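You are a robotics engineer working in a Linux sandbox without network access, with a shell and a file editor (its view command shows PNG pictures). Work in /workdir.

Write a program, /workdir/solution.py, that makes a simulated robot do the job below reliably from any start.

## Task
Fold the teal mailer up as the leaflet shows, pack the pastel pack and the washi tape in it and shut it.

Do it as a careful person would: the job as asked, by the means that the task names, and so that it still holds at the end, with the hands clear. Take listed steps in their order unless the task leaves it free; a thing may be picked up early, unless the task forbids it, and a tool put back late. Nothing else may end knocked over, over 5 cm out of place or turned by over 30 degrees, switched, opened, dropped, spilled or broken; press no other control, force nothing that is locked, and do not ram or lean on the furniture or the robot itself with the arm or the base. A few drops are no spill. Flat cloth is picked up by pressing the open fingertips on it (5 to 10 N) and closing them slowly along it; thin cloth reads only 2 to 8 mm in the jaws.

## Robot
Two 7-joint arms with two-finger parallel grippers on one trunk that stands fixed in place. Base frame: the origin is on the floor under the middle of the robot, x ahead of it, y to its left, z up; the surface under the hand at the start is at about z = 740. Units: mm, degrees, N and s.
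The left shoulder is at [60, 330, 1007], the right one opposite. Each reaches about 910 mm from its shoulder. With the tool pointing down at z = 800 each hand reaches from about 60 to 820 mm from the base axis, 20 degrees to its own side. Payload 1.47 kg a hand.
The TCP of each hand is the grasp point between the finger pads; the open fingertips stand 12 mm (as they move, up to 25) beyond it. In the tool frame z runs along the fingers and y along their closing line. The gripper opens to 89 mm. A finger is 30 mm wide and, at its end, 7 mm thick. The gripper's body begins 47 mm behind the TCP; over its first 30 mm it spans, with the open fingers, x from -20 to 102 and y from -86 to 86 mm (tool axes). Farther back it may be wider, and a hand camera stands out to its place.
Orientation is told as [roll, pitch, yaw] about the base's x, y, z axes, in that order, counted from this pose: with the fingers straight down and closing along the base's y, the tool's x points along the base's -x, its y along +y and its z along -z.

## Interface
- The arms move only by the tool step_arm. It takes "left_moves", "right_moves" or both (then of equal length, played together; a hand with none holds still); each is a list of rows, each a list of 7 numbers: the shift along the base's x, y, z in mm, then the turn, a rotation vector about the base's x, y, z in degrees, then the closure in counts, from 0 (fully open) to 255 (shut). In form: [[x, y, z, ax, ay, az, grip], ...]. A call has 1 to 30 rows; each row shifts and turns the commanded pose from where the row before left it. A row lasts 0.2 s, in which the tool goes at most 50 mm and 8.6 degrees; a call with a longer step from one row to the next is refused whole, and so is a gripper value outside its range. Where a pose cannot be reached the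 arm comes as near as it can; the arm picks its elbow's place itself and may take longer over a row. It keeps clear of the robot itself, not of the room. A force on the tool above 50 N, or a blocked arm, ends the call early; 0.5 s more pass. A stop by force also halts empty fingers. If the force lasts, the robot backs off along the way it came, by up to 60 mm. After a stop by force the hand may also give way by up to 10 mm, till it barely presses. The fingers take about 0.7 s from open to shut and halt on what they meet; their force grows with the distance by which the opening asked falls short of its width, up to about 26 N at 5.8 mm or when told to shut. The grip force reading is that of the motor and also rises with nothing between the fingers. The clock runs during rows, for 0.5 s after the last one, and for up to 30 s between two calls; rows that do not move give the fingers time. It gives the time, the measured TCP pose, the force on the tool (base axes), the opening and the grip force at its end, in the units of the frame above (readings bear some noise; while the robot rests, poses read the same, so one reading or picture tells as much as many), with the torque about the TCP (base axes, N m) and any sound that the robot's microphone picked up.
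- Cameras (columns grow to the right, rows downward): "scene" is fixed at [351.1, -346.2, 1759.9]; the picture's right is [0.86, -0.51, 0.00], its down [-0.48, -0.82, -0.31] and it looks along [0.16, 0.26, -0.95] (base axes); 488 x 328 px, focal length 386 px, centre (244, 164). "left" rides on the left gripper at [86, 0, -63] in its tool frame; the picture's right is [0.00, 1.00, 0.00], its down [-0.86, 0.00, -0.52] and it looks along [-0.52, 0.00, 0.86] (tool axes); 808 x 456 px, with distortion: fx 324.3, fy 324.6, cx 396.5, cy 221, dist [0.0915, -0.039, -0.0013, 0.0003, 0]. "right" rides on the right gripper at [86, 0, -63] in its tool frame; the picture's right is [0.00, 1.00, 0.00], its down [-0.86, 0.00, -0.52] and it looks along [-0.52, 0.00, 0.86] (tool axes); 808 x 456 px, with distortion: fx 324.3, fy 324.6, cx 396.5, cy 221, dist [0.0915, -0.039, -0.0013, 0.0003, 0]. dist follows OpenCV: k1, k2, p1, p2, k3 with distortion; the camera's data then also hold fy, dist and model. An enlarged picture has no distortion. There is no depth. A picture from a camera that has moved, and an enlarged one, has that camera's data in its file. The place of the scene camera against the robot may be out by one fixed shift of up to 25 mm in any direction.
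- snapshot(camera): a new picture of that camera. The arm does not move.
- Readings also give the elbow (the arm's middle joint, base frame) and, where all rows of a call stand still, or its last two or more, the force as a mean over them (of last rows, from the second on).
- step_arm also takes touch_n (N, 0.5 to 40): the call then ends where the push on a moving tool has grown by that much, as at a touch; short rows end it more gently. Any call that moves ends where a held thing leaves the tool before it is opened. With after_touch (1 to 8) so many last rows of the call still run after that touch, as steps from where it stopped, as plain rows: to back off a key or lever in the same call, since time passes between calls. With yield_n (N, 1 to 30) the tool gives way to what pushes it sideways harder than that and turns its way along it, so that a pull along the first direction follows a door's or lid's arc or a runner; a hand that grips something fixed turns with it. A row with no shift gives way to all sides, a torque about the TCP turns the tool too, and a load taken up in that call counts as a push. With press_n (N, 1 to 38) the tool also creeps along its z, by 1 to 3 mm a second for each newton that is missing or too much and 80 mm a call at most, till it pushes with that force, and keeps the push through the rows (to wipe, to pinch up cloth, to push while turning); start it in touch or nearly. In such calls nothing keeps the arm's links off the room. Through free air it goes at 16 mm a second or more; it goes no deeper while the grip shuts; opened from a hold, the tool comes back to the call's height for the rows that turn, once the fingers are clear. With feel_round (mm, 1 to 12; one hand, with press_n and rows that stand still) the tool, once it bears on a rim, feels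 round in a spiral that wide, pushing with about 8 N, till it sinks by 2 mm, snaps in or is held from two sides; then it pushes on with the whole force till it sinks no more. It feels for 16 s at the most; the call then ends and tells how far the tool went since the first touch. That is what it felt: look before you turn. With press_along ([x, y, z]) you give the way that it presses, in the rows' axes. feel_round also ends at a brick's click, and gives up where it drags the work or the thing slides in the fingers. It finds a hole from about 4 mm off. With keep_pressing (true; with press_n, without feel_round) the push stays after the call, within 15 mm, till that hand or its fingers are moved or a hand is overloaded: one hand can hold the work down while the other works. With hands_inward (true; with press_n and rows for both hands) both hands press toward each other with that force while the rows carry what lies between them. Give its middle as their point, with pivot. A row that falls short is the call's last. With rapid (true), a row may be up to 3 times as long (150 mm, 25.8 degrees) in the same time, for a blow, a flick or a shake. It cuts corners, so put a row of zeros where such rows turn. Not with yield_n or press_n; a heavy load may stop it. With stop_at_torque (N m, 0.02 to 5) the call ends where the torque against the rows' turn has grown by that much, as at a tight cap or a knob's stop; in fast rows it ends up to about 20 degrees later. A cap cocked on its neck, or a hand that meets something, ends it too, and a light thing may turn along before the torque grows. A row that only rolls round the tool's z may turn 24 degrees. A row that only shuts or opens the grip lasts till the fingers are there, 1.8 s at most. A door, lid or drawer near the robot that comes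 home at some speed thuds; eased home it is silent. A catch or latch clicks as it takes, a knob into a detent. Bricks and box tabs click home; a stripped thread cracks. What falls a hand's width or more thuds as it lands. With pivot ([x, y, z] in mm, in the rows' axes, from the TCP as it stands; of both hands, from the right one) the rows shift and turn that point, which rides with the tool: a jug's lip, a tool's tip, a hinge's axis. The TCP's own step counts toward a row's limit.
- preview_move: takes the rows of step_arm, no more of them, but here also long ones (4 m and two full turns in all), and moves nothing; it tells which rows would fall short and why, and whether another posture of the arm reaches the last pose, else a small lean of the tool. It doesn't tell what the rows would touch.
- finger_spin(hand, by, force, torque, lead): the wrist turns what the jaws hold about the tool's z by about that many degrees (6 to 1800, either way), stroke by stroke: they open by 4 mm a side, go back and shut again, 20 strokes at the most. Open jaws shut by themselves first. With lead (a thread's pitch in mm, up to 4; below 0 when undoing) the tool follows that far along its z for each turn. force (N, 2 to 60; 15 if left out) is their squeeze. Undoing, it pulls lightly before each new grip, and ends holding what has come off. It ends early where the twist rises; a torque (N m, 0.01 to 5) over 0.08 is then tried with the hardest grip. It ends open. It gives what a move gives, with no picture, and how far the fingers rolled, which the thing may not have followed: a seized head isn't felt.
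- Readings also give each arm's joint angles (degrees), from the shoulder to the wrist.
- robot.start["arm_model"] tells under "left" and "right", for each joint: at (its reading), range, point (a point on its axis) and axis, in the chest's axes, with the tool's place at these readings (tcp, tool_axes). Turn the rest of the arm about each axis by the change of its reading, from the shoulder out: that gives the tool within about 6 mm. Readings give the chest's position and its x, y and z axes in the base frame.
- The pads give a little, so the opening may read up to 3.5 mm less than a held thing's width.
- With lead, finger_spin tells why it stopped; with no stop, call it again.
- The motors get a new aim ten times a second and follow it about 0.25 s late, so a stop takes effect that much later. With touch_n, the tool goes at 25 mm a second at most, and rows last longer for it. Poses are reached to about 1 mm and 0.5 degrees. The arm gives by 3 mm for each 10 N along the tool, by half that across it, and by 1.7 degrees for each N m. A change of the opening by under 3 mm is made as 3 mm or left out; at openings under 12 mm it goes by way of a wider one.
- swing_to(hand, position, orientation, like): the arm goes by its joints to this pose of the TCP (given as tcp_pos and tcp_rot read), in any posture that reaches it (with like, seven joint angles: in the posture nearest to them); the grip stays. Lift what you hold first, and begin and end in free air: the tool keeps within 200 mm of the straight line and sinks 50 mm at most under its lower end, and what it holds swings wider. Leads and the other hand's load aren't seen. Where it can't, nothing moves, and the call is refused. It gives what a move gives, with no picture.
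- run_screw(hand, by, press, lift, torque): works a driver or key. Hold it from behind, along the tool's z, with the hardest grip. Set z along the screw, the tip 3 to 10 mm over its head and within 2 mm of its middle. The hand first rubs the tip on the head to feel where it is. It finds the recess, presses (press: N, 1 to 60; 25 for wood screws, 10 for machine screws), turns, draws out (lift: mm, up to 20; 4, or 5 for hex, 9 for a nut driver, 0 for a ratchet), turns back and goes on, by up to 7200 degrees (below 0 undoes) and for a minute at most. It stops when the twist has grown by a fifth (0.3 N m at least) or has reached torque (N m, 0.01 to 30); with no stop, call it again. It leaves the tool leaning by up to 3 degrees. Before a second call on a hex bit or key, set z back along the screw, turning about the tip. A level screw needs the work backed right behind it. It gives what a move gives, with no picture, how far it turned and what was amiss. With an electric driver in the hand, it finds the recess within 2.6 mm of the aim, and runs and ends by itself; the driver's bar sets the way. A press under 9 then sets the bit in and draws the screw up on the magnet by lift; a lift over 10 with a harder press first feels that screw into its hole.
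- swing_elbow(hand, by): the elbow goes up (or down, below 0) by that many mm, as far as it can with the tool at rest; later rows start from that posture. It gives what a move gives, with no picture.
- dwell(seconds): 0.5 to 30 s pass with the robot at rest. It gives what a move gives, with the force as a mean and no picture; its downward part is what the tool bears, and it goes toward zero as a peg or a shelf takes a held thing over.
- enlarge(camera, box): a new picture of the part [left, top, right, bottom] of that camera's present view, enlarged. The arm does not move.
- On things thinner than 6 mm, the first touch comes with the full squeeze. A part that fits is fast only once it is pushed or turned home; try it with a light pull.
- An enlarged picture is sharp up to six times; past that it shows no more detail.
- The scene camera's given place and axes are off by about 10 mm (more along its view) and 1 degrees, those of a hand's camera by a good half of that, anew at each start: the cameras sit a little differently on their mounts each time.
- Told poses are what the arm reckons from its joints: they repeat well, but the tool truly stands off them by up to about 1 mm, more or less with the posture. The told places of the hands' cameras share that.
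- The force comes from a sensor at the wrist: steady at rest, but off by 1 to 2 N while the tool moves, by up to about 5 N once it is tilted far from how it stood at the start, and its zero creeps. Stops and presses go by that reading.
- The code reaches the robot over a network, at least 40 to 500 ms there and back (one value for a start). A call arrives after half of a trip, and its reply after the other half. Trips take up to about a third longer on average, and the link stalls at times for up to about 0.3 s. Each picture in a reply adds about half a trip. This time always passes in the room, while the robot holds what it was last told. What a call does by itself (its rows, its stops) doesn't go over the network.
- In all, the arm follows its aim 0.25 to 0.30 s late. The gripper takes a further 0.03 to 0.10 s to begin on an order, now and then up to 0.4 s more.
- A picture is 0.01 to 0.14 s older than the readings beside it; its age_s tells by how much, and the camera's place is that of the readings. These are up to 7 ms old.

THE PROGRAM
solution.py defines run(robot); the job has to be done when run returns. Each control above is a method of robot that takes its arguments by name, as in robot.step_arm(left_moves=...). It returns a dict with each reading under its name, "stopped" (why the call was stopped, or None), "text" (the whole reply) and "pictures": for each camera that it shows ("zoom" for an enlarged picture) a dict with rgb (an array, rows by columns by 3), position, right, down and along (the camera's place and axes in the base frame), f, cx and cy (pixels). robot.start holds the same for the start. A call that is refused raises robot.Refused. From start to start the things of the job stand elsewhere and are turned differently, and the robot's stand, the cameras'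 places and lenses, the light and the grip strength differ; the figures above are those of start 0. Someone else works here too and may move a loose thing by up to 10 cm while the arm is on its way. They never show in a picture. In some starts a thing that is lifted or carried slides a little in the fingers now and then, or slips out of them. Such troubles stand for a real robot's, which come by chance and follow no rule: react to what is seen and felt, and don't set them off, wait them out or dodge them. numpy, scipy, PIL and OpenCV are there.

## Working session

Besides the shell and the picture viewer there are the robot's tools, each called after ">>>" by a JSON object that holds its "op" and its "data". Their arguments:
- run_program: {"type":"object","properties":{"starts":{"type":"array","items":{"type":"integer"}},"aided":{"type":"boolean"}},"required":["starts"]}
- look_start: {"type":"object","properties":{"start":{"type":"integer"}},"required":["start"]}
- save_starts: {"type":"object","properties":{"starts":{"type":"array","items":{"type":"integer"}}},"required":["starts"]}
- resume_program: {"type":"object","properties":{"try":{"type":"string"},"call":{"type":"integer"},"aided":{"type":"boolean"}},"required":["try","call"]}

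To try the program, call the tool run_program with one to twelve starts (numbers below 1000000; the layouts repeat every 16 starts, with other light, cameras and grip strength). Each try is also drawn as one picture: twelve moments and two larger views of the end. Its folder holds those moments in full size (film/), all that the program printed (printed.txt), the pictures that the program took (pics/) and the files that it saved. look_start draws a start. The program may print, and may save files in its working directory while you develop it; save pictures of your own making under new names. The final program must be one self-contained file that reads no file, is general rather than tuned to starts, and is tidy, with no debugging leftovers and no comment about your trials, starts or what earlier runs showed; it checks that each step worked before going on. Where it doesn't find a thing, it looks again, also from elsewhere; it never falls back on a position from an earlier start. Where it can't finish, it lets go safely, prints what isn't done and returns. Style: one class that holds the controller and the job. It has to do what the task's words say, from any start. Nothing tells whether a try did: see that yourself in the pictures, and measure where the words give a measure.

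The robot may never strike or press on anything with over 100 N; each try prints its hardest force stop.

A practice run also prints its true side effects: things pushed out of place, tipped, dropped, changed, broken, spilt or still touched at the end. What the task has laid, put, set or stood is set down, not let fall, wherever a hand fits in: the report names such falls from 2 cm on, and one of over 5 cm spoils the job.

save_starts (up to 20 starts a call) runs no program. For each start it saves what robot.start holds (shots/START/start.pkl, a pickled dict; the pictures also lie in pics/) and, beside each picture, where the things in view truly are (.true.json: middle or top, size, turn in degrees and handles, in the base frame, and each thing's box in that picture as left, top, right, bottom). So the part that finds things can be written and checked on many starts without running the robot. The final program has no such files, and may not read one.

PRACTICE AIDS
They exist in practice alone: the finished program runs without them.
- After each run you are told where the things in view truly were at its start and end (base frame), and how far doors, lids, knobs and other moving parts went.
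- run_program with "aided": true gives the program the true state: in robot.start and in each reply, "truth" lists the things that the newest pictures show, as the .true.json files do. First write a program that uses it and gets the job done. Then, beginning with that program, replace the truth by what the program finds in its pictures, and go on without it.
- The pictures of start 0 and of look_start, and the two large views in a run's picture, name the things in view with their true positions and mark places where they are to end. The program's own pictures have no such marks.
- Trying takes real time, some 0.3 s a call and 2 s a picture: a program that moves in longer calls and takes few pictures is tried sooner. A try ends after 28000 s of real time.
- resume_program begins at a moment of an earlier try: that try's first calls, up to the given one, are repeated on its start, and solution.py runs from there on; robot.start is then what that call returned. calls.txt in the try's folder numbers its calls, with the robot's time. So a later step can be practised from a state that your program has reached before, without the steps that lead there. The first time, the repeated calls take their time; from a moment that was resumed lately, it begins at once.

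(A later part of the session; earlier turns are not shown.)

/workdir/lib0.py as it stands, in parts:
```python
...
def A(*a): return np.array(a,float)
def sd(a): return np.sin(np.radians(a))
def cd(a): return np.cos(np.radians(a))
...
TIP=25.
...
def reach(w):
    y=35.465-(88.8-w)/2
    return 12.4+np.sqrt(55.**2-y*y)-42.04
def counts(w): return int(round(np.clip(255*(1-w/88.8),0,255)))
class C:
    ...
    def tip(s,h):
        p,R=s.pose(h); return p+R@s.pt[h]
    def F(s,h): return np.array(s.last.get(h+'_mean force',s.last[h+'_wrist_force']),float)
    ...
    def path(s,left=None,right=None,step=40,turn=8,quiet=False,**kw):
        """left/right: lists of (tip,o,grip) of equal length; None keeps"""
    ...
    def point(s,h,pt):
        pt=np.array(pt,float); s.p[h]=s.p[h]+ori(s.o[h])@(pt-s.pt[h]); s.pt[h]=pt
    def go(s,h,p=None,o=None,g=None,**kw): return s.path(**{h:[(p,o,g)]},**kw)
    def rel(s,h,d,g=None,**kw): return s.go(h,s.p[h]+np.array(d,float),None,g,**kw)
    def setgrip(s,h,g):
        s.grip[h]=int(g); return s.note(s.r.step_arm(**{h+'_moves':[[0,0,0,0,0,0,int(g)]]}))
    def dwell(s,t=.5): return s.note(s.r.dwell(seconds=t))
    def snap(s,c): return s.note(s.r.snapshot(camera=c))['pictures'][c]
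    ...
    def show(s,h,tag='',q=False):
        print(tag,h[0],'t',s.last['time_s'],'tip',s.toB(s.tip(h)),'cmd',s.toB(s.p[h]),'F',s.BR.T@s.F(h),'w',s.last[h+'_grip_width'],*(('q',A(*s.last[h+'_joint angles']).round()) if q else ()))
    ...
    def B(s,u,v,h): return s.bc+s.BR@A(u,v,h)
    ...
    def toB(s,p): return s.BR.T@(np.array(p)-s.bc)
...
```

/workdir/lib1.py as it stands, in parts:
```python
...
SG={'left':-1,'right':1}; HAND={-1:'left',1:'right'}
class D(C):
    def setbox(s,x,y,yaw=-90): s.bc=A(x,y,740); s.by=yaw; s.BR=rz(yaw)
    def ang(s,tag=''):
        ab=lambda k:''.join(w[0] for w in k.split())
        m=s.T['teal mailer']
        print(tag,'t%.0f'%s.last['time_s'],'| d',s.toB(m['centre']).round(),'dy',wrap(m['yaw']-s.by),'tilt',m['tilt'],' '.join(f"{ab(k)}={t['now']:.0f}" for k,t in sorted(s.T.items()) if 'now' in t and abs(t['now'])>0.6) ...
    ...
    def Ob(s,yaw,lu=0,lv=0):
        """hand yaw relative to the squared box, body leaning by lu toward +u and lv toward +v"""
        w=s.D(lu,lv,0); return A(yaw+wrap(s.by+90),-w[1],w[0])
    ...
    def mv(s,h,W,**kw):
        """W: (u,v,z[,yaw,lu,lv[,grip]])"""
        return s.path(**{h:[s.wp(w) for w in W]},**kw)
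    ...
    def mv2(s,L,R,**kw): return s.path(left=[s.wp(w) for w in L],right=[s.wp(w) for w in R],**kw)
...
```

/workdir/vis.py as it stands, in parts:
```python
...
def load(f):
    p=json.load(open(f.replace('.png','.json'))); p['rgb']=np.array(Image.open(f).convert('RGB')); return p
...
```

View /workdir/runs/028_start6/film.png

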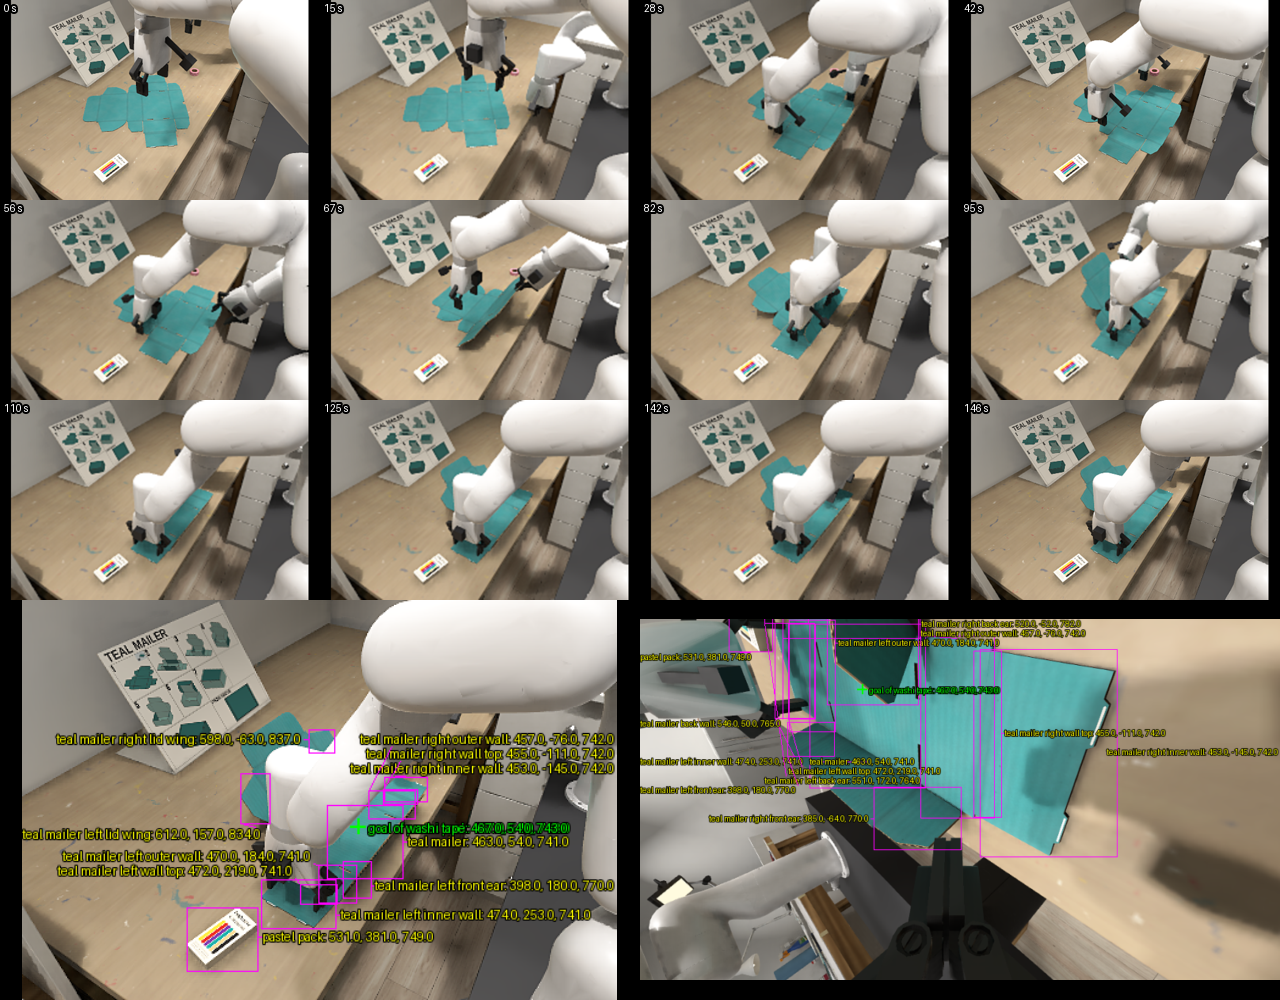

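```bash
cd /workdir; cat runs/028_start6/printed.txt | head -30; cat runs/028_start6/calls.txt | cut -c1-150; ls start0 start0/pics pics
```

```text
 l t 55.7 tip [-112.5   97.7    0.6] cmd [-116.7   93.3   -7.5] F [ 2.7  0.5 11.2] w 89.6 q [ 46.  31. -26. 118.  24.  36.   3.]
 r t 57.5 tip [  35.4 -118.   -14.6] cmd [  35.  -117.7  -14.7] F [-0.1 -0.1  0. ] w 60.5 q [131.  43. -58. 148.  36.   2. 137.]
 t58 | d [-2.  0.  2.] dy 0.0 tilt 0 
 r t 60.8 tip [ 35.3 -31.  132. ] cmd [ 35.  -30.6 131.5] F [-0.7 -1.6 -0.6] w 60.5
 t61 | d [-1. 26. 51.] dy 1.0 tilt 53 bw=53 fw=5
pinched r t 63.6 tip [ 35.4 -29.1 131.8] cmd [ 35.  -29.5 132.2] F [-2.3  1.5  0.3] w 3.2
 t64 | d [-2. 27. 53.] dy 1.0 tilt 55 bw=54 fw=1 l=1
V t66 | d [-3. 26. 53.] dy 0.0 tilt 55 bw=53 l=2
down r t 69.5 tip [ 35.2 -61.2   4.1] cmd [ 35.  -61.5   3. ] F [-0.5  0.1  1.6] w 2.9
 t70 | d [-2.  1.  3.] dy 0.0 tilt 2 bw=24 fw=87
placed t71 | d [-1.  1.  3.] dy 0.0 tilt 2 bw=24 fw=88
 l t 79.2 tip [-113.7    2.4    2.4] cmd [-116.9   -2.6   -7.5] F [ 0.4 -2.9 17.9] w 89.3 q [  37.   20.  -14.  132.   10.   28. -165.]
 r t 81.8 tip [ 35.9 -30.6  44.4] cmd [ 35.  -29.7  42.4] F [ 1.6 -3.3  1.3] w 60.8 q [ 85.  38. -52. 110.  38.  52. 103.]
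held t82 | d [0. 2. 1.] dy 0.0 tilt 0 bw=24 fw=124
front done t89 | d [0. 2. 1.] dy 0.0 tilt 0 bw=24 fw=71
under r t 93.4 tip [120.9 200.5  15.3] cmd [118. 200.  14.] F [3.6 0.5 0.1] w 0.0 q [ 32.  55. -33.  82.  78.  70. -33.]
 t93 | d [-1.  3.  1.] dy 1.0 tilt 0 bw=24 fw=71 rlw=1
60 r t 95.2 tip [119.2 146.1  84.3] cmd [118.  146.6  83.8] F [ 1.5  0.8 -0.6] w 0.0
 t95 | d [-1.  3.  3.] dy 1.0 tilt 1 bw=53 fw=71 l=4 rlw=11
95 r t 96.9 tip [118.4  68.5 113.5] cmd [118.   67.8 112.6] F [ 0.8  2.6 -0.8] w 0.0
 t97 | d [0. 2. 2.] dy 0.0 tilt 1 bw=90 fw=71 llw=-1 l=5 rlw=12
 t98 | d [0. 1. 1.] dy 0.0 tilt 0 bw=56 fw=71 llw=-1 l=3 rlw=3
 l t 106.7 tip [-204.     0.5    2.5] cmd [-206.    -4.9   -7.5] F [ 0.3 -3.  19.7] w 89.3 q [ 31.  17. -19. 137.  12.  27. -88.]
 t107 | d [-14. -17.   2.] dy -3.0 tilt 0 bw=45 fw=71 llw=-1 l=1 rlw=2
100 r t 108.4 tip [118.5  58.  113.5] cmd [118.   58.6 113.6] F [-0.2  1.2 -0.3] w 0.0 q [ 49.  20. -40. 120.  69.  59. -34.]
 t108 | d [-14. -17.   2.] dy -3.0 tilt 0 bw=45 fw=71 llw=-1 l=4 rlw=8
130 r t 110.2 tip [119.1   6.1  90.6] cmd [118.    6.8  89.5] F [-0.1  1.9  1.6] w 0.0 q [ 54.  14. -41. 131.  71.  53. -38.]
 t110 | d [-14. -17.   2.] dy -3.0 tilt 0 bw=45 fw=71 llw=-1 l=4 rlw=21
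back done t117 | d [-14. -17.   2.] dy -3.0 tilt 0 bw=54 fw=71 llw=-1 l=4 rlw=9
at ear t120 | d [-14. -17.   2.] dy -3.0 tilt 0 bw=54 fw=71 llw=-1 l=1 rlw=9
1 2.5 s swing_to
2 5.8 s swing_to
3 8.8 s step_arm
4 10.6 s step_arm
5 15.5 s step_arm
6 17.0 s step_arm
7 20.0 s step_arm
8 21.8 s step_arm
9 23.5 s step_arm
10 25.1 s step_arm
11 28.2 s step_arm
12 29.4 s step_arm
13 35.1 s step_arm
14 36.7 s step_arm
15 38.2 s step_arm
16 40.8 s step_arm
17 42.2 s step_arm
18 42.4 s snapshot
19 49.4 s step_arm
20 52.8 s step_arm
21 54.1 s step_arm
22 55.7 s step_arm
23 57.5 s step_arm
24 60.8 s step_arm
25 62.6 s step_arm
26 63.6 s step_arm
27 65.6 s step_arm
28 67.1 s step_arm
29 69.5 s step_arm
30 70.7 s step_arm
31 76.1 s step_arm
32 77.6 s step_arm
33 79.2 s step_arm
34 81.8 s step_arm
35 86.5 s dwell
36 88.8 s step_arm
37 93.4 s step_arm
38 95.2 s step_arm
39 96.9 s step_arm
40 98.3 s step_arm
41 99.9 s step_arm
42 103.7 s step_arm
43 105.1 s step_arm
44 106.7 s step_arm
45 108.4 s step_arm
46 110.2 s step_arm
47 115.0 s dwell
48 117.1 s step_arm
49 117.4 s snapshot
50 119.9 s step_arm
51 123.0 s step_arm
52 125.4 s step_arm
53 129.1 s dwell
54 131.7 s step_arm
55 134.1 s step_arm
56 136.4 s step_arm
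57 138.8 s step_arm
58 142.5 s dwell
59 145.1 s step_arm
60 145.3 s snapshot
61 145.6 s snapshot
pics:
all_scene.png
leaf.png
m.png
m2.png
top00.png
top01.png
top02.png
top03.png
top04.png
top05.png
top06.png
top07.png
top08.png
top09.png
top10.png
top11.png
top12.png
top13.png
top14.png
top15.png

start0:
pics

start0/pics:
000_left.json
000_left.png
000_right.json
000_right.png
000_scene.json
000_scene.png
```

```bash
cd /workdir; cat > lib2.py <<'EOF'
    def hold2(s,h,u,v,yaw,lv=0,d=10,z=2.5,w=88.8):
        o=s.Ob(yaw,0,lv); p=s.B(u,v,z+15*sd(abs(lv)))
        s.point(h,(0,0,reach(w))); r=p-A(60,-SG[h]*330,0); r[2]=0; r*=.5/np.linalg.norm(r)
        s.path(**{h:[(p+A(0,0,60),o,counts(w)),(p+A(0,0,15),)]})
        s.path(**{h:[(p+A(0,0,2),),(p-(r+A(0,0,1))*d,)]},step=7,quiet=True)
    def up(s,h,z=100):
        s.point(h,(0,0,TIP)); p=s.tip(h); s.path(**{h:[(p+A(0,0,4),),(A(p[0],p[1],740+z),)]},quiet=True)
    def front(s,X):
        h='right'; w=60; u=45; s.point(h,(0,w/2,reach(w))); R=186.5; ln=35; Y=-270
        def at(th,ins,off=0): return (u,61.5-R*cd(th)+ins*sd(ln)-off,R*sd(th)-ins*cd(ln))
        s.mv2([(-115,104,90,180,0,25,0)]*2,[(u+40,-40,90,Y,0,-10,counts(w)),(*at(0,-30,15),Y,0,-ln)])
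        s.hold2('left',-115,104,180,25,d=13); s.show('left','',1)
        s.mv(h,[at(0,18,15),at(0,18,3)],step=15); s.show(h,'',1); s.ang()
        s.mv(h,[at(t,18+t/55*8) for t in np.linspace(0,55,13)]); s.show(h); s.ang()
        p=s.p[h].copy(); 
        s.point(h,(0,0,reach(2.5))); s.go(h,p+s.D(0,cd(ln),sd(ln))*1.25,None,255,step=7); s.setgrip(h,255); s.show(h,'pinched'); s.ang()
        s.point(h,(0,0,reach(2.5)+63.5-26))
        def arc(t,a): return (u,61.5-123*cd(t),1.5+123*sd(t),Y,0,a-90)
        s.mv(h,[arc(t,t) for t in np.linspace(55,90,8)]); s.show(h,90,1); s.ang('V')
        s.mv(h,[arc(t,t) for t in np.linspace(90,110,5)]); s.show(h,110,1); s.ang('V')
        s.point('left',(0,0,TIP)); s.mv('left',[(-115,110,14),(-125,160,90),(-260,160,160,150,0,0)]); s.show(h); s.ang()
        for t in (120,128,135,142,150):
            s.mv(h,[arc(t-3,min(t,125)),arc(t,min(t,125))]); s.show(h,t,1); s.ang()
            if np.linalg.norm(s.F(h))>22: break
        s.dwell(4); s.snap('scene'); s.show(h); s.ang()
        s.mv(h,[arc(q,min(q,125)) for q in np.linspace(t,90,10)]); s.show(h); s.ang()
        s.mv(h,[arc(q,90) for q in np.linspace(90,0,14)]); s.show(h,'down'); s.ang()
        s.setbox(X,s.bc[1]); s.mv(h,[(u,-61.5,3)],step=20); s.ang('placed')
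    def ear(s,k,sv,top=140):
        h=HAND[k]; s.point(h,(0,0,TIP)); z=28
        def at(a,r=40): return (k*(95.5+r*cd(a)+6*sd(a)),sv*(70-r*sd(a)+16*np.clip(2*cd(a),-1,1)),z,-k*(180+(sv>0)*35*np.clip((a-50)/70,0,1)),k*45,0)
        s.mv(h,[(k*190,sv*115,75,-k*180,k*45,0,255),(k*175,sv*115,z),(k*135,sv*115,z)]); s.ang('at ear')
        for a0,a1 in ((0,70),(70,top)):
            s.mv(h,[at(a) for a in np.linspace(a0,a1,8)]); s.show(h,a1,1); s.ang()
        s.dwell(3)
        s.mv(h,[at(a) for a in np.linspace(top,60,6)]+[(k*190,at(60)[1],75)]); s.ang('ear done')
EOF
cat > e14.py <<'EOF'
def run(robot):
    c=D(robot); c.setbox(447,40); c.snap('scene')
    c.front(480); c.snap('scene')
EOF
cat lib0.py lib1.py lib2.py e14.py > solution.py
```

```text
(no output)
```

>>> {"op": "resume_program", "data": {"try": "runs/023_start6", "call": 17, "aided": true}}

```text
start 6: the program crashed; ended at 72 s after 13 calls; force stops 0; side effects: swap box front is still touched; picture: runs/029_start6/film.png
truly, at the start (base frame, mm): teal mailer middle [578.0, 28.0, 741.0], turned -54.0 degrees; pastel pack middle [531.0, 381.0, 749.0], turned 167.0 degrees; teal mailer inside top [582.0, 30.0, 743.0], turned -54.0 degrees; washi tape middle [543.0, -285.0, 749.0], turned -82.0 degrees; teal mailer right front ear middle [577.0, -125.0, 741.0], turned to -0.0 degrees (shut 90.0, open 0.0); teal mailer right inner wall middle [697.0, -132.0, 741.0], turned to 0.0 degrees (shut 90.0, open 0.0); teal mailer right wall top middle [676.0, -105.0, 741.0], turned to 0.0 degrees (shut 90.0, open 0.0); teal mailer left inner wall middle [460.0, 189.0, 741.0], turned to 0.0 degrees (shut 90.0, open 0.0); teal mailer right outer wall middle [656.0, -77.0, 741.0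], turned to 0.0 degrees (shut 90.0, open 0.0); teal mailer left wall top middle [481.0, 161.0, 741.0], turned to 0.0 degrees (shut 90.0, open 0.0); teal mailer left outer wall middle [501.0, 133.0, 741.0], turned to 0.0 degrees (shut 90.0, open 0.0); teal mailer left back ear middle [580.0, 181.0, 741.0], turned to 0.0 degrees (shut 90.0, open 0.0); teal mailer front wall middle [504.0, -27.0, 741.0], turned to 0.0 degrees (shut 90.0, open 0.0); teal mailer left front ear middle [432.0, 72.0, 741.0], turned to -0.0 degrees (shut 90.0, open 0.0); teal mailer left lid wing middle [662.0, 227.0, 741.0], turned to 0.0 degrees (shut 90.0, open 0.0); teal mailer right back ear middle [725.0, -16.0, 741.0], turned to 0.0 degrees (shut 90.0, open 0.0)
truly, at the end (base frame, mm): teal mailer middle [543.0, 41.0, 808.0], turned -90.0 degrees; pastel pack middle [531.0, 381.0, 749.0], turned 167.0 degrees; teal mailer inside top [543.0, 41.0, 804.0], turned -90.0 degrees; washi tape middle [543.0, -285.0, 749.0], turned -82.0 degrees; teal mailer front wall middle [573.0, 41.0, 896.0], turned to 6.4 degrees (shut 90.0, open 0.0); teal mailer right front ear middle [573.0, -82.0, 894.0], turned to 0.0 degrees (shut 90.0, open 0.0); teal mailer right outer wall middle [543.0, -89.0, 808.0], turned to -0.0 degrees (shut 90.0, open 0.0); teal mailer left front ear middle [572.0, 163.0, 896.0], turned to -1.4 degrees (shut 90.0, open 0.0); teal mailer left inner wall middle [543.0, 241.0, 810.0], turned to 0.0 degrees (shut 90.0, open 0.0); teal mailer left wall top middle [543.0, 206.0, 809.0], turned to 0.0 degrees (shut 90.0, open 0.0); teal mailer right wall top middle [543.0, -123.0, 807.0], turned to 0.0 degrees (shut 90.0, open 0.0); teal mailer back wall middle [556.0,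 42.0, 746.0], turned to 100.2 degrees (shut 90.0, open 0.0); teal mailer left outer wall middle [543.0, 171.0, 809.0], turned to -0.0 degrees (shut 90.0, open 0.0); teal mailer right back ear middle [555.0, -81.0, 745.0], turned to 0.0 degrees (shut 90.0, open 0.0); teal mailer lid middle [647.0, 42.0, 742.0], turned to 6.8 degrees (shut 90.0, open 0.0); teal mailer right inner wall middle [543.0, -158.0, 807.0], turned to 0.0 degrees (shut 90.0, open 0.0)
truly, parts that move: teal mailer right front ear turns from 90 (shut) to 0 (open) degrees: -0 at the start, -0 to -0 on the way, 0 at the end; teal mailer right inner wall turns from 90 (shut) to 0 (open) degrees: 0 at the start, 0 to 0 on the way, 0 at the end; teal mailer right wall top turns from 90 (shut) to 0 (open) degrees: 0 at the start, 0 to 0 on the way, 0 at the end; teal mailer left inner wall turns from 90 (shut) to 0 (open) degrees: 0 at the start, 0 to 0 on the way, 0 at the end; teal mailer right outer wall turns from 90 (shut) to 0 (open) degrees: 0 at the start, -0.1 to 0 on the way, -0 at the end; teal mailer left wall top turns from 90 (shut) to 0 (open) degrees: 0 at the start, 0 to 0.1 on the way, 0 at the end; teal mailer left outer wall turns from 90 (shut) to 0 (open) degrees: 0 at the start, 0 to 0 on the way, -0 at the end; teal mailer left back ear turns from 90 (shut) to 0 (open) degrees: 0 at the start, 0 to 0.1 on the way, 0.1 at the end
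 l t 55.8 tip [-113.6  104.2    6.7] cmd [-117.2   97.9   -4.2] F [ 3.5 -0.  17. ] w 89.6 q [ 38.  49. -29.  86.  28.  77.  -0.]
 r t 57.6 tip [  45.8 -117.6  -14.5] cmd [  45.  -117.7  -14.7] F [ 0.   0.1 -0.1] w 60.1 q [130.  41. -59. 150.  30.  -1. 141.]
 t58 | d [-2.  0.  2.] dy 0.0 tilt 0 
 r t 61.0 tip [ 45.2 -30.9 132.2] cmd [ 45.  -30.6 131.5] F [-0.1 -1.6 -1. ] w 60.5
 t61 | d [-1. 25. 63.] dy 1.0 tilt 50 bw=36 fw=5 l=14
pinched r t 63.8 tip [ 44.4 -28.7 132.2] cmd [ 45.  -29.5 132.2] F [-4.3  3.6  0.2] w 3.2
 t64 | d [-2. 25. 65.] dy 1.0 tilt 50 bw=34 fw=5 l=16
90 r t 66.2 tip [ 43.3  59.4 125.9] cmd [ 45.   61.5 124.5] F [-4.9 -1.8  0.3] w 3.2 q [ 86.  31. -60.  99.  29.  68. 106.]
V t66 | d [-2. 61. 77.] dy 1.0 tilt 87 bw=75 fw=3 l=13
  off right 8.2 1.4
110 r t 67.9 tip [ 42.7  97.7 122.3] cmd [ 45.  103.6 117.1] F [-4.4 -8.   7.3] w 3.2 q [ 47.  56. -43.  48.  40. 106. 106.]
V t68 | d [-3. 83. 75.] dy 1.0 tilt 107 bw=94 fw=4 l=14
 r t 70.6 tip [ 45.4 103.6 117.9] cmd [ 45.  103.6 117.1] F [-0.1 -0.5  0.4] w 2.9
 t71 | d [-1. 92. 70.] dy 0.0 tilt 105 bw=97 fw=4 lfe=-1 l=8
  # ['right hand out of reach, approached as far as the arm can: row 1 (row 1: the arm is stretched; short by 3.0 mm and 1.0 degrees)']
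FAIL r t 71.8 tip [ 44.9 109.  115.4] cmd [ 45.  103.6 117.1] F [-0.  -0.3  0.9] w 2.9 q [ 33.  69. -36.  20.  43. 116. 114.]
Traceback (most recent call last):
  File "solution.py", line 230, in run
    c.front(480); c.snap('scene')
    ~~~~~~~^^^^^
  File "solution.py", line 214, in front
    s.mv(h,[arc(t-3,min(t,125)),arc(t,min(t,125))]); s.show(h,t,1); s.ang()
    ~~~~^^^^^^^^^^^^^^^^^^^^^^^^^^^^^^^^^^^^^^^^^^^
  File "solution.py", line 151, in mv
    return s.path(**{h:[s.wp(w) for w in W]},**kw)
           ~~~~~~^^^^^^^^^^^^^^^^^^^^^^^^^^^^^^^^^
  File "solution.py", line 74, in path
    raise RuntimeError('reach')
RuntimeError: reach
```

```bash
cd /workdir; python3 -c "
import pickle,numpy as np
s=pickle.load(open('shots/0/start.pkl','rb'))
m=s['arm_model']
for h in m:
    print(h); 
    v=m[h]
    if isinstance(v,dict):
        for k in v: print(' ',k,v[k])
    else: print(v)
"
```

```text
left
  at [40.04, -9.46, -12.55, 121.59, -2.21, 67.68, -151.47]
  range [[-175.0, 175.0], [-116.0, 118.0], [-175.0, 175.0], [-3.0, 181.0], [-175.0, 175.0], [-95.0, 178.0], [-175.0, 175.0]]
  point [[60.0, 330.0, 0.0], [60.0, 330.0, 0.0], [23.1, 361.0, 289.0], [69.2, 337.2, 297.4], [374.9, 174.6, 238.9], [374.9, 174.6, 238.9], [441.7, 138.4, 141.8]]
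  axis [[0.0, 0.0, -1.0], [0.6433, 0.7656, 0.0], [0.1258, -0.1057, -0.9864], [0.4638, 0.8852, -0.0357], [-0.8129, 0.4412, 0.3801], [0.4771, 0.8789, 0.0], [0.0003, -0.0002, 1.0]]
  slides [False, False, False, False, False, False, False]
  tcp [441.6, 138.4, -8.0]
  tool_axes [[-1.0, -0.0006, 0.0003], [-0.0005, 1.0, 0.0002], [-0.0003, 0.0002, -1.0]]
right
  at [78.94, -35.47, -47.17, 126.08, -25.61, 80.72, -137.94]
  range [[-175.0, 175.0], [-116.0, 118.0], [-175.0, 175.0], [-3.0, 181.0], [-175.0, 175.0], [-95.0, 178.0], [-175.0, 175.0]]
  point [[60.0, -330.0, 0.0], [60.0, -330.0, 0.0], [27.4, -496.9, 238.6], [70.8, -475.7, 259.3], [352.6, -266.7, 273.3], [352.6, -266.7, 273.3], [409.1, -215.8, 176.3]]
  axis [[0.0, 0.0, 1.0], [-0.9814, 0.1918, 0.0], [-0.1113, -0.5695, 0.8144], [-0.5527, 0.7166, 0.4255], [0.7331, 0.6609, -0.1607], [-0.6698, 0.7426, -0.0013], [0.0013, -0.0006, -1.0]]
  slides [False, False, False, False, False, False, False]
  tcp [409.3, -215.9, 26.5]
  tool_axes [[-1.0, 0.0003, -0.0013], [0.0003, 1.0, -0.0006], [0.0013, -0.0006, -1.0]]
```

```bash
cd /workdir; python3 - <<'EOF'
s=open('lib2.py').read()
a=s.index("        s.mv(h,[arc(t,t) for t in np.linspace(55,90,8)])"); b=s.index("        s.setbox(X,s.bc[1])")
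s=s[:a]+'''        s.mv(h,[arc(t,t) for t in np.linspace(55,84,8)]); s.show(h,84,1); s.ang('V')
        for k in range(6):
            if s.F(h)[2]>7: break
            s.rel(h,(0,0,-1.5),quiet=True); dr+=1.5; s.show(h)
        s.point('left',(0,0,TIP)); s.mv('left',[(-115,104,14),(-125,140,60),(-260,150,160,150,0,0)]); s.show(h); s.ang()
        s.mv(h,[arc(t,90) for t in np.linspace(84,110,6)]); s.show(h,110,1); s.ang('V')
        dr=0
        for t in (120,128,135,142,150):
            s.mv(h,[arc(t-3,90),arc(t,90)]); s.show(h,t,1); s.ang()
            if np.linalg.norm(s.F(h))>22: break
        s.dwell(4); s.snap('scene'); s.show(h); s.ang()
        s.mv(h,[arc(q,90) for q in np.linspace(t,90,10)]); s.show(h); s.ang()
        s.mv(h,[arc(q,90) for q in np.linspace(90,0,14)]); s.show(h,'down'); s.ang()
'''+s[b:]
s=s.replace("def arc(t,a): return (u,61.5-123*cd(t),1.5+123*sd(t),Y,0,a-90)","dr=0\n        def arc(t,a): return (u,61.5-(123-dr)*cd(t),1.5+(123-dr)*sd(t),Y,0,a-90)")
s=s.replace("(-115,104,90,180,0,25,0)","(-115,100,90,180,0,0,0)").replace("s.hold2('left',-115,104,180,25,d=13)","s.hold2('left',-115,100,180,d=13)")
open('lib2.py','w').write(s)
EOF
cat lib0.py lib1.py lib2.py e14.py > solution.py
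```

```text
(no output)
```

>>> {"op": "resume_program", "data": {"try": "runs/023_start6", "call": 17, "aided": true}}

```text
start 6: the program ran to its end; ended at 92 s after 27 calls; force stops 2, the hardest at 50 N; side effects: swap box front is still touched; picture: runs/030_start6/film.png
truly, at the start (base frame, mm): teal mailer middle [578.0, 28.0, 741.0], turned -54.0 degrees; pastel pack middle [531.0, 381.0, 749.0], turned 167.0 degrees; teal mailer inside top [582.0, 30.0, 743.0], turned -54.0 degrees; washi tape middle [543.0, -285.0, 749.0], turned -82.0 degrees; teal mailer right front ear middle [577.0, -125.0, 741.0], turned to -0.0 degrees (shut 90.0, open 0.0); teal mailer right inner wall middle [697.0, -132.0, 741.0], turned to 0.0 degrees (shut 90.0, open 0.0); teal mailer right wall top middle [676.0, -105.0, 741.0], turned to 0.0 degrees (shut 90.0, open 0.0); teal mailer left inner wall middle [460.0, 189.0, 741.0], turned to 0.0 degrees (shut 90.0, open 0.0); teal mailer right outer wall middle [656.0, -77.0, 741.0], turned to 0.0 degrees (shut 90.0, open 0.0); teal mailer left wall top middle [481.0, 161.0, 741.0], turned to 0.0 degrees (shut 90.0, open 0.0); teal mailer left outer wall middle [501.0, 133.0, 741.0], turned to 0.0 degrees (shut 90.0, open 0.0); teal mailer left back ear middle [580.0, 181.0, 741.0], turned to 0.0 degrees (shut 90.0, open 0.0); teal mailer front wall middle [504.0, -27.0, 741.0], turned to 0.0 degrees (shut 90.0, open 0.0); teal mailer left front ear middle [432.0, 72.0, 741.0], turned to -0.0 degrees (shut 90.0, open 0.0); teal mailer left lid wing middle [662.0, 227.0, 741.0], turned to 0.0 degrees (shut 90.0, open 0.0); teal mailer right back ear middle [725.0, -16.0, 741.0], turned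 to 0.0 degrees (shut 90.0, open 0.0)
truly, at the end (base frame, mm): teal mailer middle [444.0, 41.0, 802.0], turned -90.0 degrees; pastel pack middle [531.0, 381.0, 749.0], turned 167.0 degrees; teal mailer inside top [445.0, 41.0, 798.0], turned -90.0 degrees; teal mailer front wall middle [452.0, 41.0, 894.0], turned to -15.3 degrees (shut 90.0, open 0.0); teal mailer right front ear middle [453.0, -82.0, 893.0], turned to 0.6 degrees (shut 90.0, open 0.0); teal mailer right outer wall middle [443.0, -89.0, 802.0], turned to -0.8 degrees (shut 90.0, open 0.0); teal mailer right wall top middle [443.0, -124.0, 802.0], turned to 0.0 degrees (shut 90.0, open 0.0); teal mailer left front ear middle [453.0, 163.0, 893.0], turned to 0.5 degrees (shut 90.0, open 0.0); teal mailer back wall middle [465.0, 41.0, 742.0], turned to 100.3 degrees (shut 90.0, open 0.0); teal mailer right back ear middle [463.0, -82.0, 742.0], turned to 0.4 degrees (shut 90.0, open 0.0); teal mailer right inner wall middle [442.0, -159.0, 802.0], turned to 0.0 degrees (shut 90.0, open 0.0); teal mailer left inner wall middle [443.0, 240.0, 802.0], turned to 0.0 degrees (shut 90.0, open 0.0); teal mailer lid middle [556.0, 40.0, 741.0], turned to 0.1 degrees (shut 90.0, open 0.0); teal mailer left outer wall middle [444.0, 171.0, 802.0], turned to -0.9 degrees (shut 90.0, open 0.0); teal mailer right lid wing middle [557.0, -70.0, 742.0], turned to 0.2 degrees (shut 90.0, open 0.0); teal mailer left wall top middle [443.0, 205.0, 802.0], turned to 0.0 degrees (shut 90.0, open 0.0)
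truly, parts that move: teal mailer right front ear turns from 90 (shut) to 0 (open) degrees: -0 at the start, -0 to 0.7 on the way, 0.6 at the end; teal mailer right inner wall turns from 90 (shut) to 0 (open) degrees: 0 at the start, 0 to 0 on the way, 0 at the end; teal mailer right wall top turns from 90 (shut) to 0 (open) degrees: 0 at the start, 0 to 0 on the way, 0 at the end; teal mailer left inner wall turns from 90 (shut) to 0 (open) degrees: 0 at the start, 0 to 0 on the way, 0 at the end; teal mailer right outer wall turns from 90 (shut) to 0 (open) degrees: 0 at the start, -2.1 to 0.1 on the way, -0.8 at the end; teal mailer left wall top turns from 90 (shut) to 0 (open) degrees: 0 at the start, 0 to 0.1 on the way, 0 at the end; teal mailer left outer wall turns from 90 (shut) to 0 (open) degrees: 0 at the start, -1 to 0.3 on the way, -0.9 at the end; teal mailer left back ear turns from 90 (shut) to 0 (open) degrees: 0 at the start, 0 to 0.1 on the way, 0.1 at the end
.3  2.8] w 3.2
 r t 69.1 tip [ 44.8  44.5 121.2] cmd [ 45.   48.6 119.3] F [ 1.7 -7.8  4.8] w 3.2
 r t 70.0 tip [ 44.8  44.8 121.2] cmd [ 45.   48.6 117.8] F [ 2.4 -8.9  8.5] w 3.6
 r t 72.4 tip [ 44.9  49.  120.8] cmd [ 45.   48.6 117.8] F [-0.9 -1.6  4.3] w 2.9
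 t72 | d [-1. 62. 62.] dy 0.0 tilt 78 bw=78 fw=5 l=1
  off right 8.9 0.2
110 r t 74.3 tip [ 45.3 102.9 120.2] cmd [ 45.  101.5 111.4] F [-1.2 -0.9 12.6] w 2.9 q [ 76.  38. -56.  90.  32.  71. 104.]
V t74 | d [-1. 89. 62.] dy 0.0 tilt 103 bw=103 fw=-12
  off right 5.8 0.3
120 r t 75.6 tip [ 45.2 123.8 113.8] cmd [ 45. 123. 108.] F [-0.7 -0.7  8.5] w 3.2 q [ 71.  41. -54.  84.  34.  72. 103.]
 t76 | d [-1. 99. 58.] dy 0.0 tilt 113 bw=113 fw=-22
  off right 7.9 0.2
128 r t 76.7 tip [ 45.4 139.1 106.1] cmd [ 45.  137.2  98.4] F [-1.8  1.   9.1] w 2.9 q [ 68.  43. -53.  82.  35.  72. 102.]
 t77 | d [ -1. 107.  55.] dy 0.0 tilt 121 bw=121 fw=-30
  off right 9.4 0.5
135 r t 77.9 tip [ 45.3 152.1  97.1] cmd [ 45.  148.5  88.5] F [-1.6  2.7  9.2] w 2.9 q [ 66.  46. -52.  79.  36.  72. 102.]
 t78 | d [ -1. 114.  50.] dy 0.0 tilt 128 bw=128 fw=-39
  off right 8.2 0.3
142 r t 79.1 tip [ 46.4 161.1  84.9] cmd [ 45.  158.4  77.2] F [0.7 1.1 9. ] w 2.9 q [ 63.  48. -50.  77.  37.  72. 102.]
 t79 | d [  0. 116.  44.] dy 0.0 tilt 137 bw=136 fw=-47 row=-1
  off right 15.1 1.1
150 r t 80.3 tip [ 46.6 174.5  76.6] cmd [ 45. 168.  63.] F [ 0.5  3.8 15.4] w 2.9 q [ 62.  50. -50.  75.  37.  71. 101.]
 t80 | d [  1. 123.  44.] dy 0.0 tilt 146 bw=139 fw=-57 l=8 rbe=-1 rfe=1 row=-2
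 r t 85.0 tip [ 46.7 174.7  76.3] cmd [ 45. 168.  63.] F [ 0.7  3.7 14.8] w 2.9
 t85 | d [  1. 123.  44.] dy 0.0 tilt 147 bw=139 fw=-58 l=8 rbe=-2 rfe=1 row=-2
 r t 88.1 tip [ 45.5  61.3 125.4] cmd [ 45.   61.5 124.5] F [-0.1  0.  -0.1] w 2.9
 t88 | d [ 0. 43. 68.] dy 0.0 tilt 108 bw=104 fw=-18 low=-1 l=2 row=-1
  # ['stops so far: 1, the hardest at 50 N', 'stopped in row 9 (right hand): the force on the tool passed its limit at 50 N (the readings are from after the stop); the commanded pose is now the measured one']
down r t 90.5 tip [ 44.1  -2.  118.6] cmd [ 44.1  -2.  118.6] F [-0.1 -0.1  0.6] w 2.9
 t90 | d [-0. -8. 63.] dy 0.0 tilt 96 bw=96 fw=-8 low=-1 row=-1
  # ['stops so far: 2, the hardest at 50 N', 'stopped in row 3 (right hand): the force on the tool passed its limit at 50 N (the readings are from after the stop); the commanded pose is now the measured one']
placed t92 | d [ -1. -36.  62.] dy 0.0 tilt 100 bw=100 fw=-15 low=-1 row=-1
```

```bash
cd /workdir; python3 - <<'EOF'
s=open('lib2.py').read()
a=s.index("        s.mv(h,[arc(t,90) for t in np.linspace(84,110,6)])"); b=s.index("    def ear(s")
s=s[:a]+'''        s.mv(h,[arc(t,90+max(t-100,0)/4) for t in np.linspace(84,132,10)]); s.show(h,110,1); s.ang('V')
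        s.dwell(3.5)
        s.mv(h,[arc(t,np.interp(t,(80,100,132),(55,75,98))) for t in np.linspace(132,80,12)]); s.show(h); s.ang()
        dr=0
        s.mv(h,[(u,61.5-140*cd(t),3+123*sd(t),Y,0,np.interp(t,(0,45),(0,-35))) for t in np.linspace(75,50,5)]); s.show(h,'down'); s.ang()
        s.mv(h,[(u,61.5-140*cd(t),3+123*sd(t),Y,0,np.interp(t,(0,45),(0,-35))) for t in np.linspace(45,0,8)]); s.show(h,'down'); s.ang()
        s.setbox(X,s.bc[1]); s.mv(h,[(u,-61.5,2.5)],step=20); s.ang('placed')
        s.mv(h,[(u,-61.5,2.5,Y,0,32)]); s.show(h,'over',1); s.ang(); s.dwell(3.5)
        s.mv(h,[(u,-61.5,2.5,Y,0,-10)]); s.show(h); s.ang('front done')
    def grab(s,k,u=65,lv=-10,lu=0):
        h=HAND[k]; s.point(h,(0,0,reach(2.5)+63.5-26)); Y=-k*270
        s.mv(h,[(k*(u+90),-61.5+sd(lv)*60,90,Y,k*lu,lv,counts(40)),(k*u,-61.5+sd(lv)*60,62),(k*u,-61.5,2.5)]); s.setgrip(h,255); s.show(h,'grab',1); s.ang()
    def drop(s,k,u=65,lv=-10):
        h=HAND[k]; s.setgrip(h,counts(40)); p=s.toB(s.p[h]); s.mv(h,[(p[0],p[1]+sd(lv)*60,62),(k*(u+90),p[1]+sd(lv)*60,90)]); s.ang('dropped')
'''+s[b:]
s=s.replace("w=60; u=45;","w=60; u=65;")
open('lib2.py','w').write(s)
EOF
cat > e14.py <<'EOF'
def run(robot):
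    c=D(robot); c.setbox(447,40); c.snap('scene')
    c.front(480); c.snap('scene'); c.ear(-1,1); c.ear(-1,-1); c.grab(-1,lu=8); c.drop(1); c.snap('scene'); c.ear(1,-1); c.ear(1,1); c.snap('scene')
EOF
cat lib0.py lib1.py lib2.py e14.py > solution.py
```

```text
(no output)
```

>>> {"op": "resume_program", "data": {"try": "runs/023_start6", "call": 17, "aided": true}}

```text
start 6: the program ran to its end; ended at 165 s after 52 calls; force stops 0; side effects: swap box front is still touched; picture: runs/031_start6/film.png
truly, at the start (base frame, mm): teal mailer middle [578.0, 28.0, 741.0], turned -54.0 degrees; pastel pack middle [531.0, 381.0, 749.0], turned 167.0 degrees; teal mailer inside top [582.0, 30.0, 743.0], turned -54.0 degrees; washi tape middle [543.0, -285.0, 749.0], turned -82.0 degrees; teal mailer right front ear middle [577.0, -125.0, 741.0], turned to -0.0 degrees (shut 90.0, open 0.0); teal mailer right inner wall middle [697.0, -132.0, 741.0], turned to 0.0 degrees (shut 90.0, open 0.0); teal mailer right wall top middle [676.0, -105.0, 741.0], turned to 0.0 degrees (shut 90.0, open 0.0); teal mailer left inner wall middle [460.0, 189.0, 741.0], turned to 0.0 degrees (shut 90.0, open 0.0); teal mailer right outer wall middle [656.0, -77.0, 741.0], turned to 0.0 degrees (shut 90.0, open 0.0); teal mailer left wall top middle [481.0, 161.0, 741.0], turned to 0.0 degrees (shut 90.0, open 0.0); teal mailer left outer wall middle [501.0, 133.0, 741.0], turned to 0.0 degrees (shut 90.0, open 0.0); teal mailer left back ear middle [580.0, 181.0, 741.0], turned to 0.0 degrees (shut 90.0, open 0.0); teal mailer front wall middle [504.0, -27.0, 741.0], turned to 0.0 degrees (shut 90.0, open 0.0); teal mailer left front ear middle [432.0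, 72.0, 741.0], turned to -0.0 degrees (shut 90.0, open 0.0); teal mailer left lid wing middle [662.0, 227.0, 741.0], turned to 0.0 degrees (shut 90.0, open 0.0); teal mailer right back ear middle [725.0, -16.0, 741.0], turned to 0.0 degrees (shut 90.0, open 0.0)
truly, at the end (base frame, mm): teal mailer middle [480.0, 42.0, 742.0], turned -89.0 degrees; pastel pack middle [531.0, 381.0, 749.0], turned 167.0 degrees; teal mailer inside top [484.0, 42.0, 744.0], turned -89.0 degrees; teal mailer left front ear middle [439.0, 139.0, 777.0], turned to 83.6 degrees (shut 90.0, open 0.0); teal mailer front wall middle [413.0, 41.0, 774.0], turned to 79.2 degrees (shut 90.0, open 0.0); teal mailer right inner wall middle [482.0, -157.0, 742.0], turned to 0.0 degrees (shut 90.0, open 0.0); teal mailer left outer wall middle [478.0, 172.0, 742.0], turned to 0.0 degrees (shut 90.0, open 0.0); teal mailer right wall top middle [481.0, -123.0, 742.0], turned to 0.0 degrees (shut 90.0, open 0.0); teal mailer right lid wing middle [591.0, -68.0, 855.0], turned to 0.2 degrees (shut 90.0, open 0.0); teal mailer right back ear middle [530.0, -61.0, 780.0], turned to 71.9 degrees (shut 90.0, open 0.0); teal mailer left back ear middle [528.0, 145.0, 780.0], turned to 72.9 degrees (shut 90.0, open 0.0); teal mailer right outer wall middle [481.0, -88.0, 742.0], turned to 0.2 degrees (shut 90.0, open 0.0); teal mailer left wall top middle [478.0, 207.0, 742.0], turned to 0.0 degrees (shut 90.0, open 0.0); teal mailer right front ear middle [440.0, -58.0, 777.0], turned to 81.0 degrees (shut 90.0, open 0.0); teal mailer left inner wall middle [478.0, 241.0, 742.0], turned to -0.0 degrees (shut 90.0, open 0.0); teal mailer back wall middle [554.0, 43.0, 771.0], turned to 67.4 degrees (shut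 90.0, open 0.0)
truly, parts that move: teal mailer right front ear turns from 90 (shut) to 0 (open) degrees: -0 at the start, -0 to 81 on the way, 81 at the end; teal mailer right inner wall turns from 90 (shut) to 0 (open) degrees: 0 at the start, 0 to 0 on the way, 0 at the end; teal mailer right wall top turns from 90 (shut) to 0 (open) degrees: 0 at the start, 0 to 0 on the way, 0 at the end; teal mailer left inner wall turns from 90 (shut) to 0 (open) degrees: 0 at the start, 0 to 0 on the way, -0 at the end; teal mailer right outer wall turns from 90 (shut) to 0 (open) degrees: 0 at the start, -2.5 to 0.2 on the way, 0.2 at the end; teal mailer left wall top turns from 90 (shut) to 0 (open) degrees: 0 at the start, 0 to 0.1 on the way, 0 at the end; teal mailer left outer wall turns from 90 (shut) to 0 (open) degrees: 0 at the start, -0.4 to 0.2 on the way, 0 at the end; teal mailer left back ear turns from 90 (shut) to 0 (open) degrees: 0 at the start, 0 to 128.8 on the way, 72.9 at the end
bw=60 fw=120
 r t 97.4 tip [ 65.8 -61.4   2.7] cmd [ 65.  -61.5   2.5] F [ 0.1 -0.2  0.6] w 2.9
front done t97 | d [-1.  0.  2.] dy 0.0 tilt 1 bw=61 fw=79
at ear t101 | d [-1.  1.  2.] dy 0.0 tilt 1 bw=61 fw=79
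70 l t 103.8 tip [-115.5   42.4   28.6] cmd [-114.8   43.4   28. ] F [0.6 0.2 1. ] w 0.0 q [ 20.  25. -18. 124.  70.  57. -41.]
 t104 | d [-1.  0.  2.] dy 0.0 tilt 1 bw=81 fw=79 lbe=70
140 l t 106.2 tip [-69.5  27.5  29. ] cmd [-68.7  28.3  28. ] F [ 0.1 -0.8  1.2] w 0.0 q [ 24.  24. -16. 127.  75.  53. -15.]
 t106 | d [0. 1. 2.] dy 0.0 tilt 1 bw=69 fw=79 lbe=129
ear done t113 | d [-1.  1.  2.] dy 0.0 tilt 1 bw=67 fw=79 lbe=73
at ear t116 | d [-1.  1.  2.] dy 0.0 tilt 1 bw=67 fw=79 lbe=73
70 l t 118.1 tip [-114.2  -45.2   28.9] cmd [-114.8  -43.4   28. ] F [ 0.1 -1.5  0.8] w 0.0 q [ 21.  13. -17. 142.  73.  52. -57.]
 t118 | d [0. 2. 2.] dy -1.0 tilt 1 bw=66 fw=79 lbe=73 lfe=66
140 l t 120.5 tip [-68.  -29.8  28.4] cmd [-68.7 -28.3  28. ] F [0.3 0.4 0.9] w 0.0 q [ 24.  16. -13. 138.  77.  49. -54.]
 t120 | d [-1.  0.  2.] dy 0.0 tilt 1 bw=66 fw=79 lbe=73 lfe=147
ear done t127 | d [-1.  1.  2.] dy 0.0 tilt 1 bw=66 fw=79 lbe=73 lfe=84
grab l t 132.6 tip [-64.2 -62.3   3.3] cmd [-65.  -61.5   2.5] F [0.5 0.2 0.7] w 3.2 q [  4.   1.  28. 152.   4.  14. 118.]
 t133 | d [-2.  0.  2.] dy 0.0 tilt 1 bw=65 fw=79 lbe=73 lfe=84
dropped t136 | d [-2.  0.  2.] dy 1.0 tilt 1 bw=65 fw=79 lbe=73 lfe=84
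at ear t140 | d [-2.  0.  2.] dy 1.0 tilt 1 bw=65 fw=79 lbe=73 lfe=84
70 r t 142.4 tip [116.1 -43.6  28.2] cmd [114.8 -43.4  28. ] F [ 0.8 -1.2 -0.1] w 0.0 q [ 152.  -21. -133.  140.   69.   30.  -48.]
 t142 | d [-3.  1.  2.] dy 1.0 tilt 1 bw=65 fw=79 lbe=73 lfe=84
140 r t 144.8 tip [ 68.7 -28.7  28.5] cmd [ 68.7 -28.3  28. ] F [ 0.7  0.3 -0.3] w 0.0 q [ 155.  -28. -129.  135.   66.   22.  -42.]
 t145 | d [-2. -1.  2.] dy 1.0 tilt 1 bw=65 fw=79 lbe=73 lfe=84
ear done t151 | d [-2.  0.  2.] dy 1.0 tilt 1 bw=65 fw=79 lbe=73 lfe=84
at ear t154 | d [-2.  0.  2.] dy 1.0 tilt 1 bw=65 fw=79 lbe=73 lfe=84
70 r t 156.0 tip [115.4  43.5  28.8] cmd [114.8  43.4  28. ] F [0.8 0.5 0.2] w 0.0 q [ 149.  -36. -132.  125.   44.   28.  -20.]
 t156 | d [-1. -1.  2.] dy 0.0 tilt 1 bw=79 fw=80 lbe=73 lfe=84 rbe=67
140 r t 158.4 tip [69.2 28.3 28.8] cmd [68.7 28.3 28. ] F [ 0.9 -0.5  0.4] w 0.0 q [ 158.  -34. -134.  126.   52.   24.    4.]
 t158 | d [-3.  0.  2.] dy 1.0 tilt 1 bw=69 fw=79 lbe=73 lfe=84 rbe=126
ear done t165 | d [-2.  0.  2.] dy 1.0 tilt 1 bw=67 fw=79 lbe=73 lfe=84 rbe=72
```

```bash
cd /workdir; head -24 runs/031_start6/printed.txt; tail -3 runs/031_start6/calls.txt
```

```text
 l t 56.1 tip [-113.4   98.2    0.7] cmd [-117.2   93.9  -10.5] F [ 2.6  1.  15.9] w 89.6 q [ 46.  31. -26. 118.  24.  35.   2.]
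 r t 57.9 tip [  65.3 -118.4  -14.4] cmd [  65.  -117.7  -14.7] F [-0.3 -0.2  0.2] w 60.5 q [130.  40. -58. 153.  36.  -3. 135.]
 t58 | d [-2.  0.  2.] dy 0.0 tilt 0 
 r t 61.3 tip [ 65.4 -31.1 132.7] cmd [ 65.  -30.6 131.5] F [-0.4 -2.   0.1] w 60.5
 t61 | d [-1. 27. 51.] dy 1.0 tilt 53 bw=52 fw=5
pinched r t 64.0 tip [ 64.5 -29.5 131.2] cmd [ 65.  -29.5 132.2] F [-2.9  1.1  0.3] w 3.2
 t64 | d [-2. 27. 52.] dy 1.0 tilt 54 bw=54 fw=1
84 r t 66.5 tip [ 65.5  44.2 122.6] cmd [ 65.   48.6 123.8] F [-2.8 -4.5 -4.2] w 3.6 q [100.  25. -70. 112.  24.  57. 108.]
V t66 | d [-2. 53. 63.] dy 2.0 tilt 79 bw=78 fw=6 l=1
 r t 67.5 tip [ 65.2  44.1 122.4] cmd [ 65.   48.6 122.3] F [-0.8 -5.6 -1.7] w 3.6
 r t 68.4 tip [ 65.   44.4 121.9] cmd [ 65.   48.6 120.8] F [-0.  -6.5  1.3] w 3.6
 r t 69.4 tip [ 64.9  44.6 121.7] cmd [ 65.   48.6 119.3] F [ 0.4 -6.9  2.2] w 3.6
 r t 70.3 tip [ 64.8  44.6 121.8] cmd [ 65.   48.6 117.8] F [ 0.1 -7.2  5.8] w 3.6
 r t 71.3 tip [ 64.9  45.2 121.7] cmd [ 65.   48.6 116.3] F [ 1.6 -9.2  9.5] w 3.6
 r t 73.8 tip [ 65.   49.7 121.6] cmd [ 65.   48.6 116.3] F [-0.9 -1.8  5.9] w 2.9
 t74 | d [-2. 62. 62.] dy 0.0 tilt 79 bw=78 fw=5 l=1
  off right 10.4 0.3
110 r t 76.6 tip [ 67.  142.3  96.9] cmd [ 65.  138.8  87.3] F [0.7 2.2 8.8] w 2.9 q [ 58.  49. -50.  70.  37.  84. 100.]
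V t77 | d [  1. 104.  50.] dy 0.0 tilt 129 bw=128 fw=-30
  off right 7.1 0.5
 r t 84.0 tip [ 65.1  43.  122.2] cmd [ 65.   41.4 115.2] F [ 0.5 -2.1  7.4] w 2.9
 t84 | d [-1. 53. 62.] dy 0.0 tilt 80 bw=80 fw=-25 row=-2
down r t 85.8 tip [ 65.2 -28.2  99.3] cmd [ 65.  -28.5  97.2] F [ 0.4 -0.7  3.2] w 2.9
 t86 | d [-1.  8. 51.] dy 0.0 tilt 53 bw=60 fw=1
67 162.2 s dwell
68 164.9 s step_arm
69 165.1 s snapshot
```

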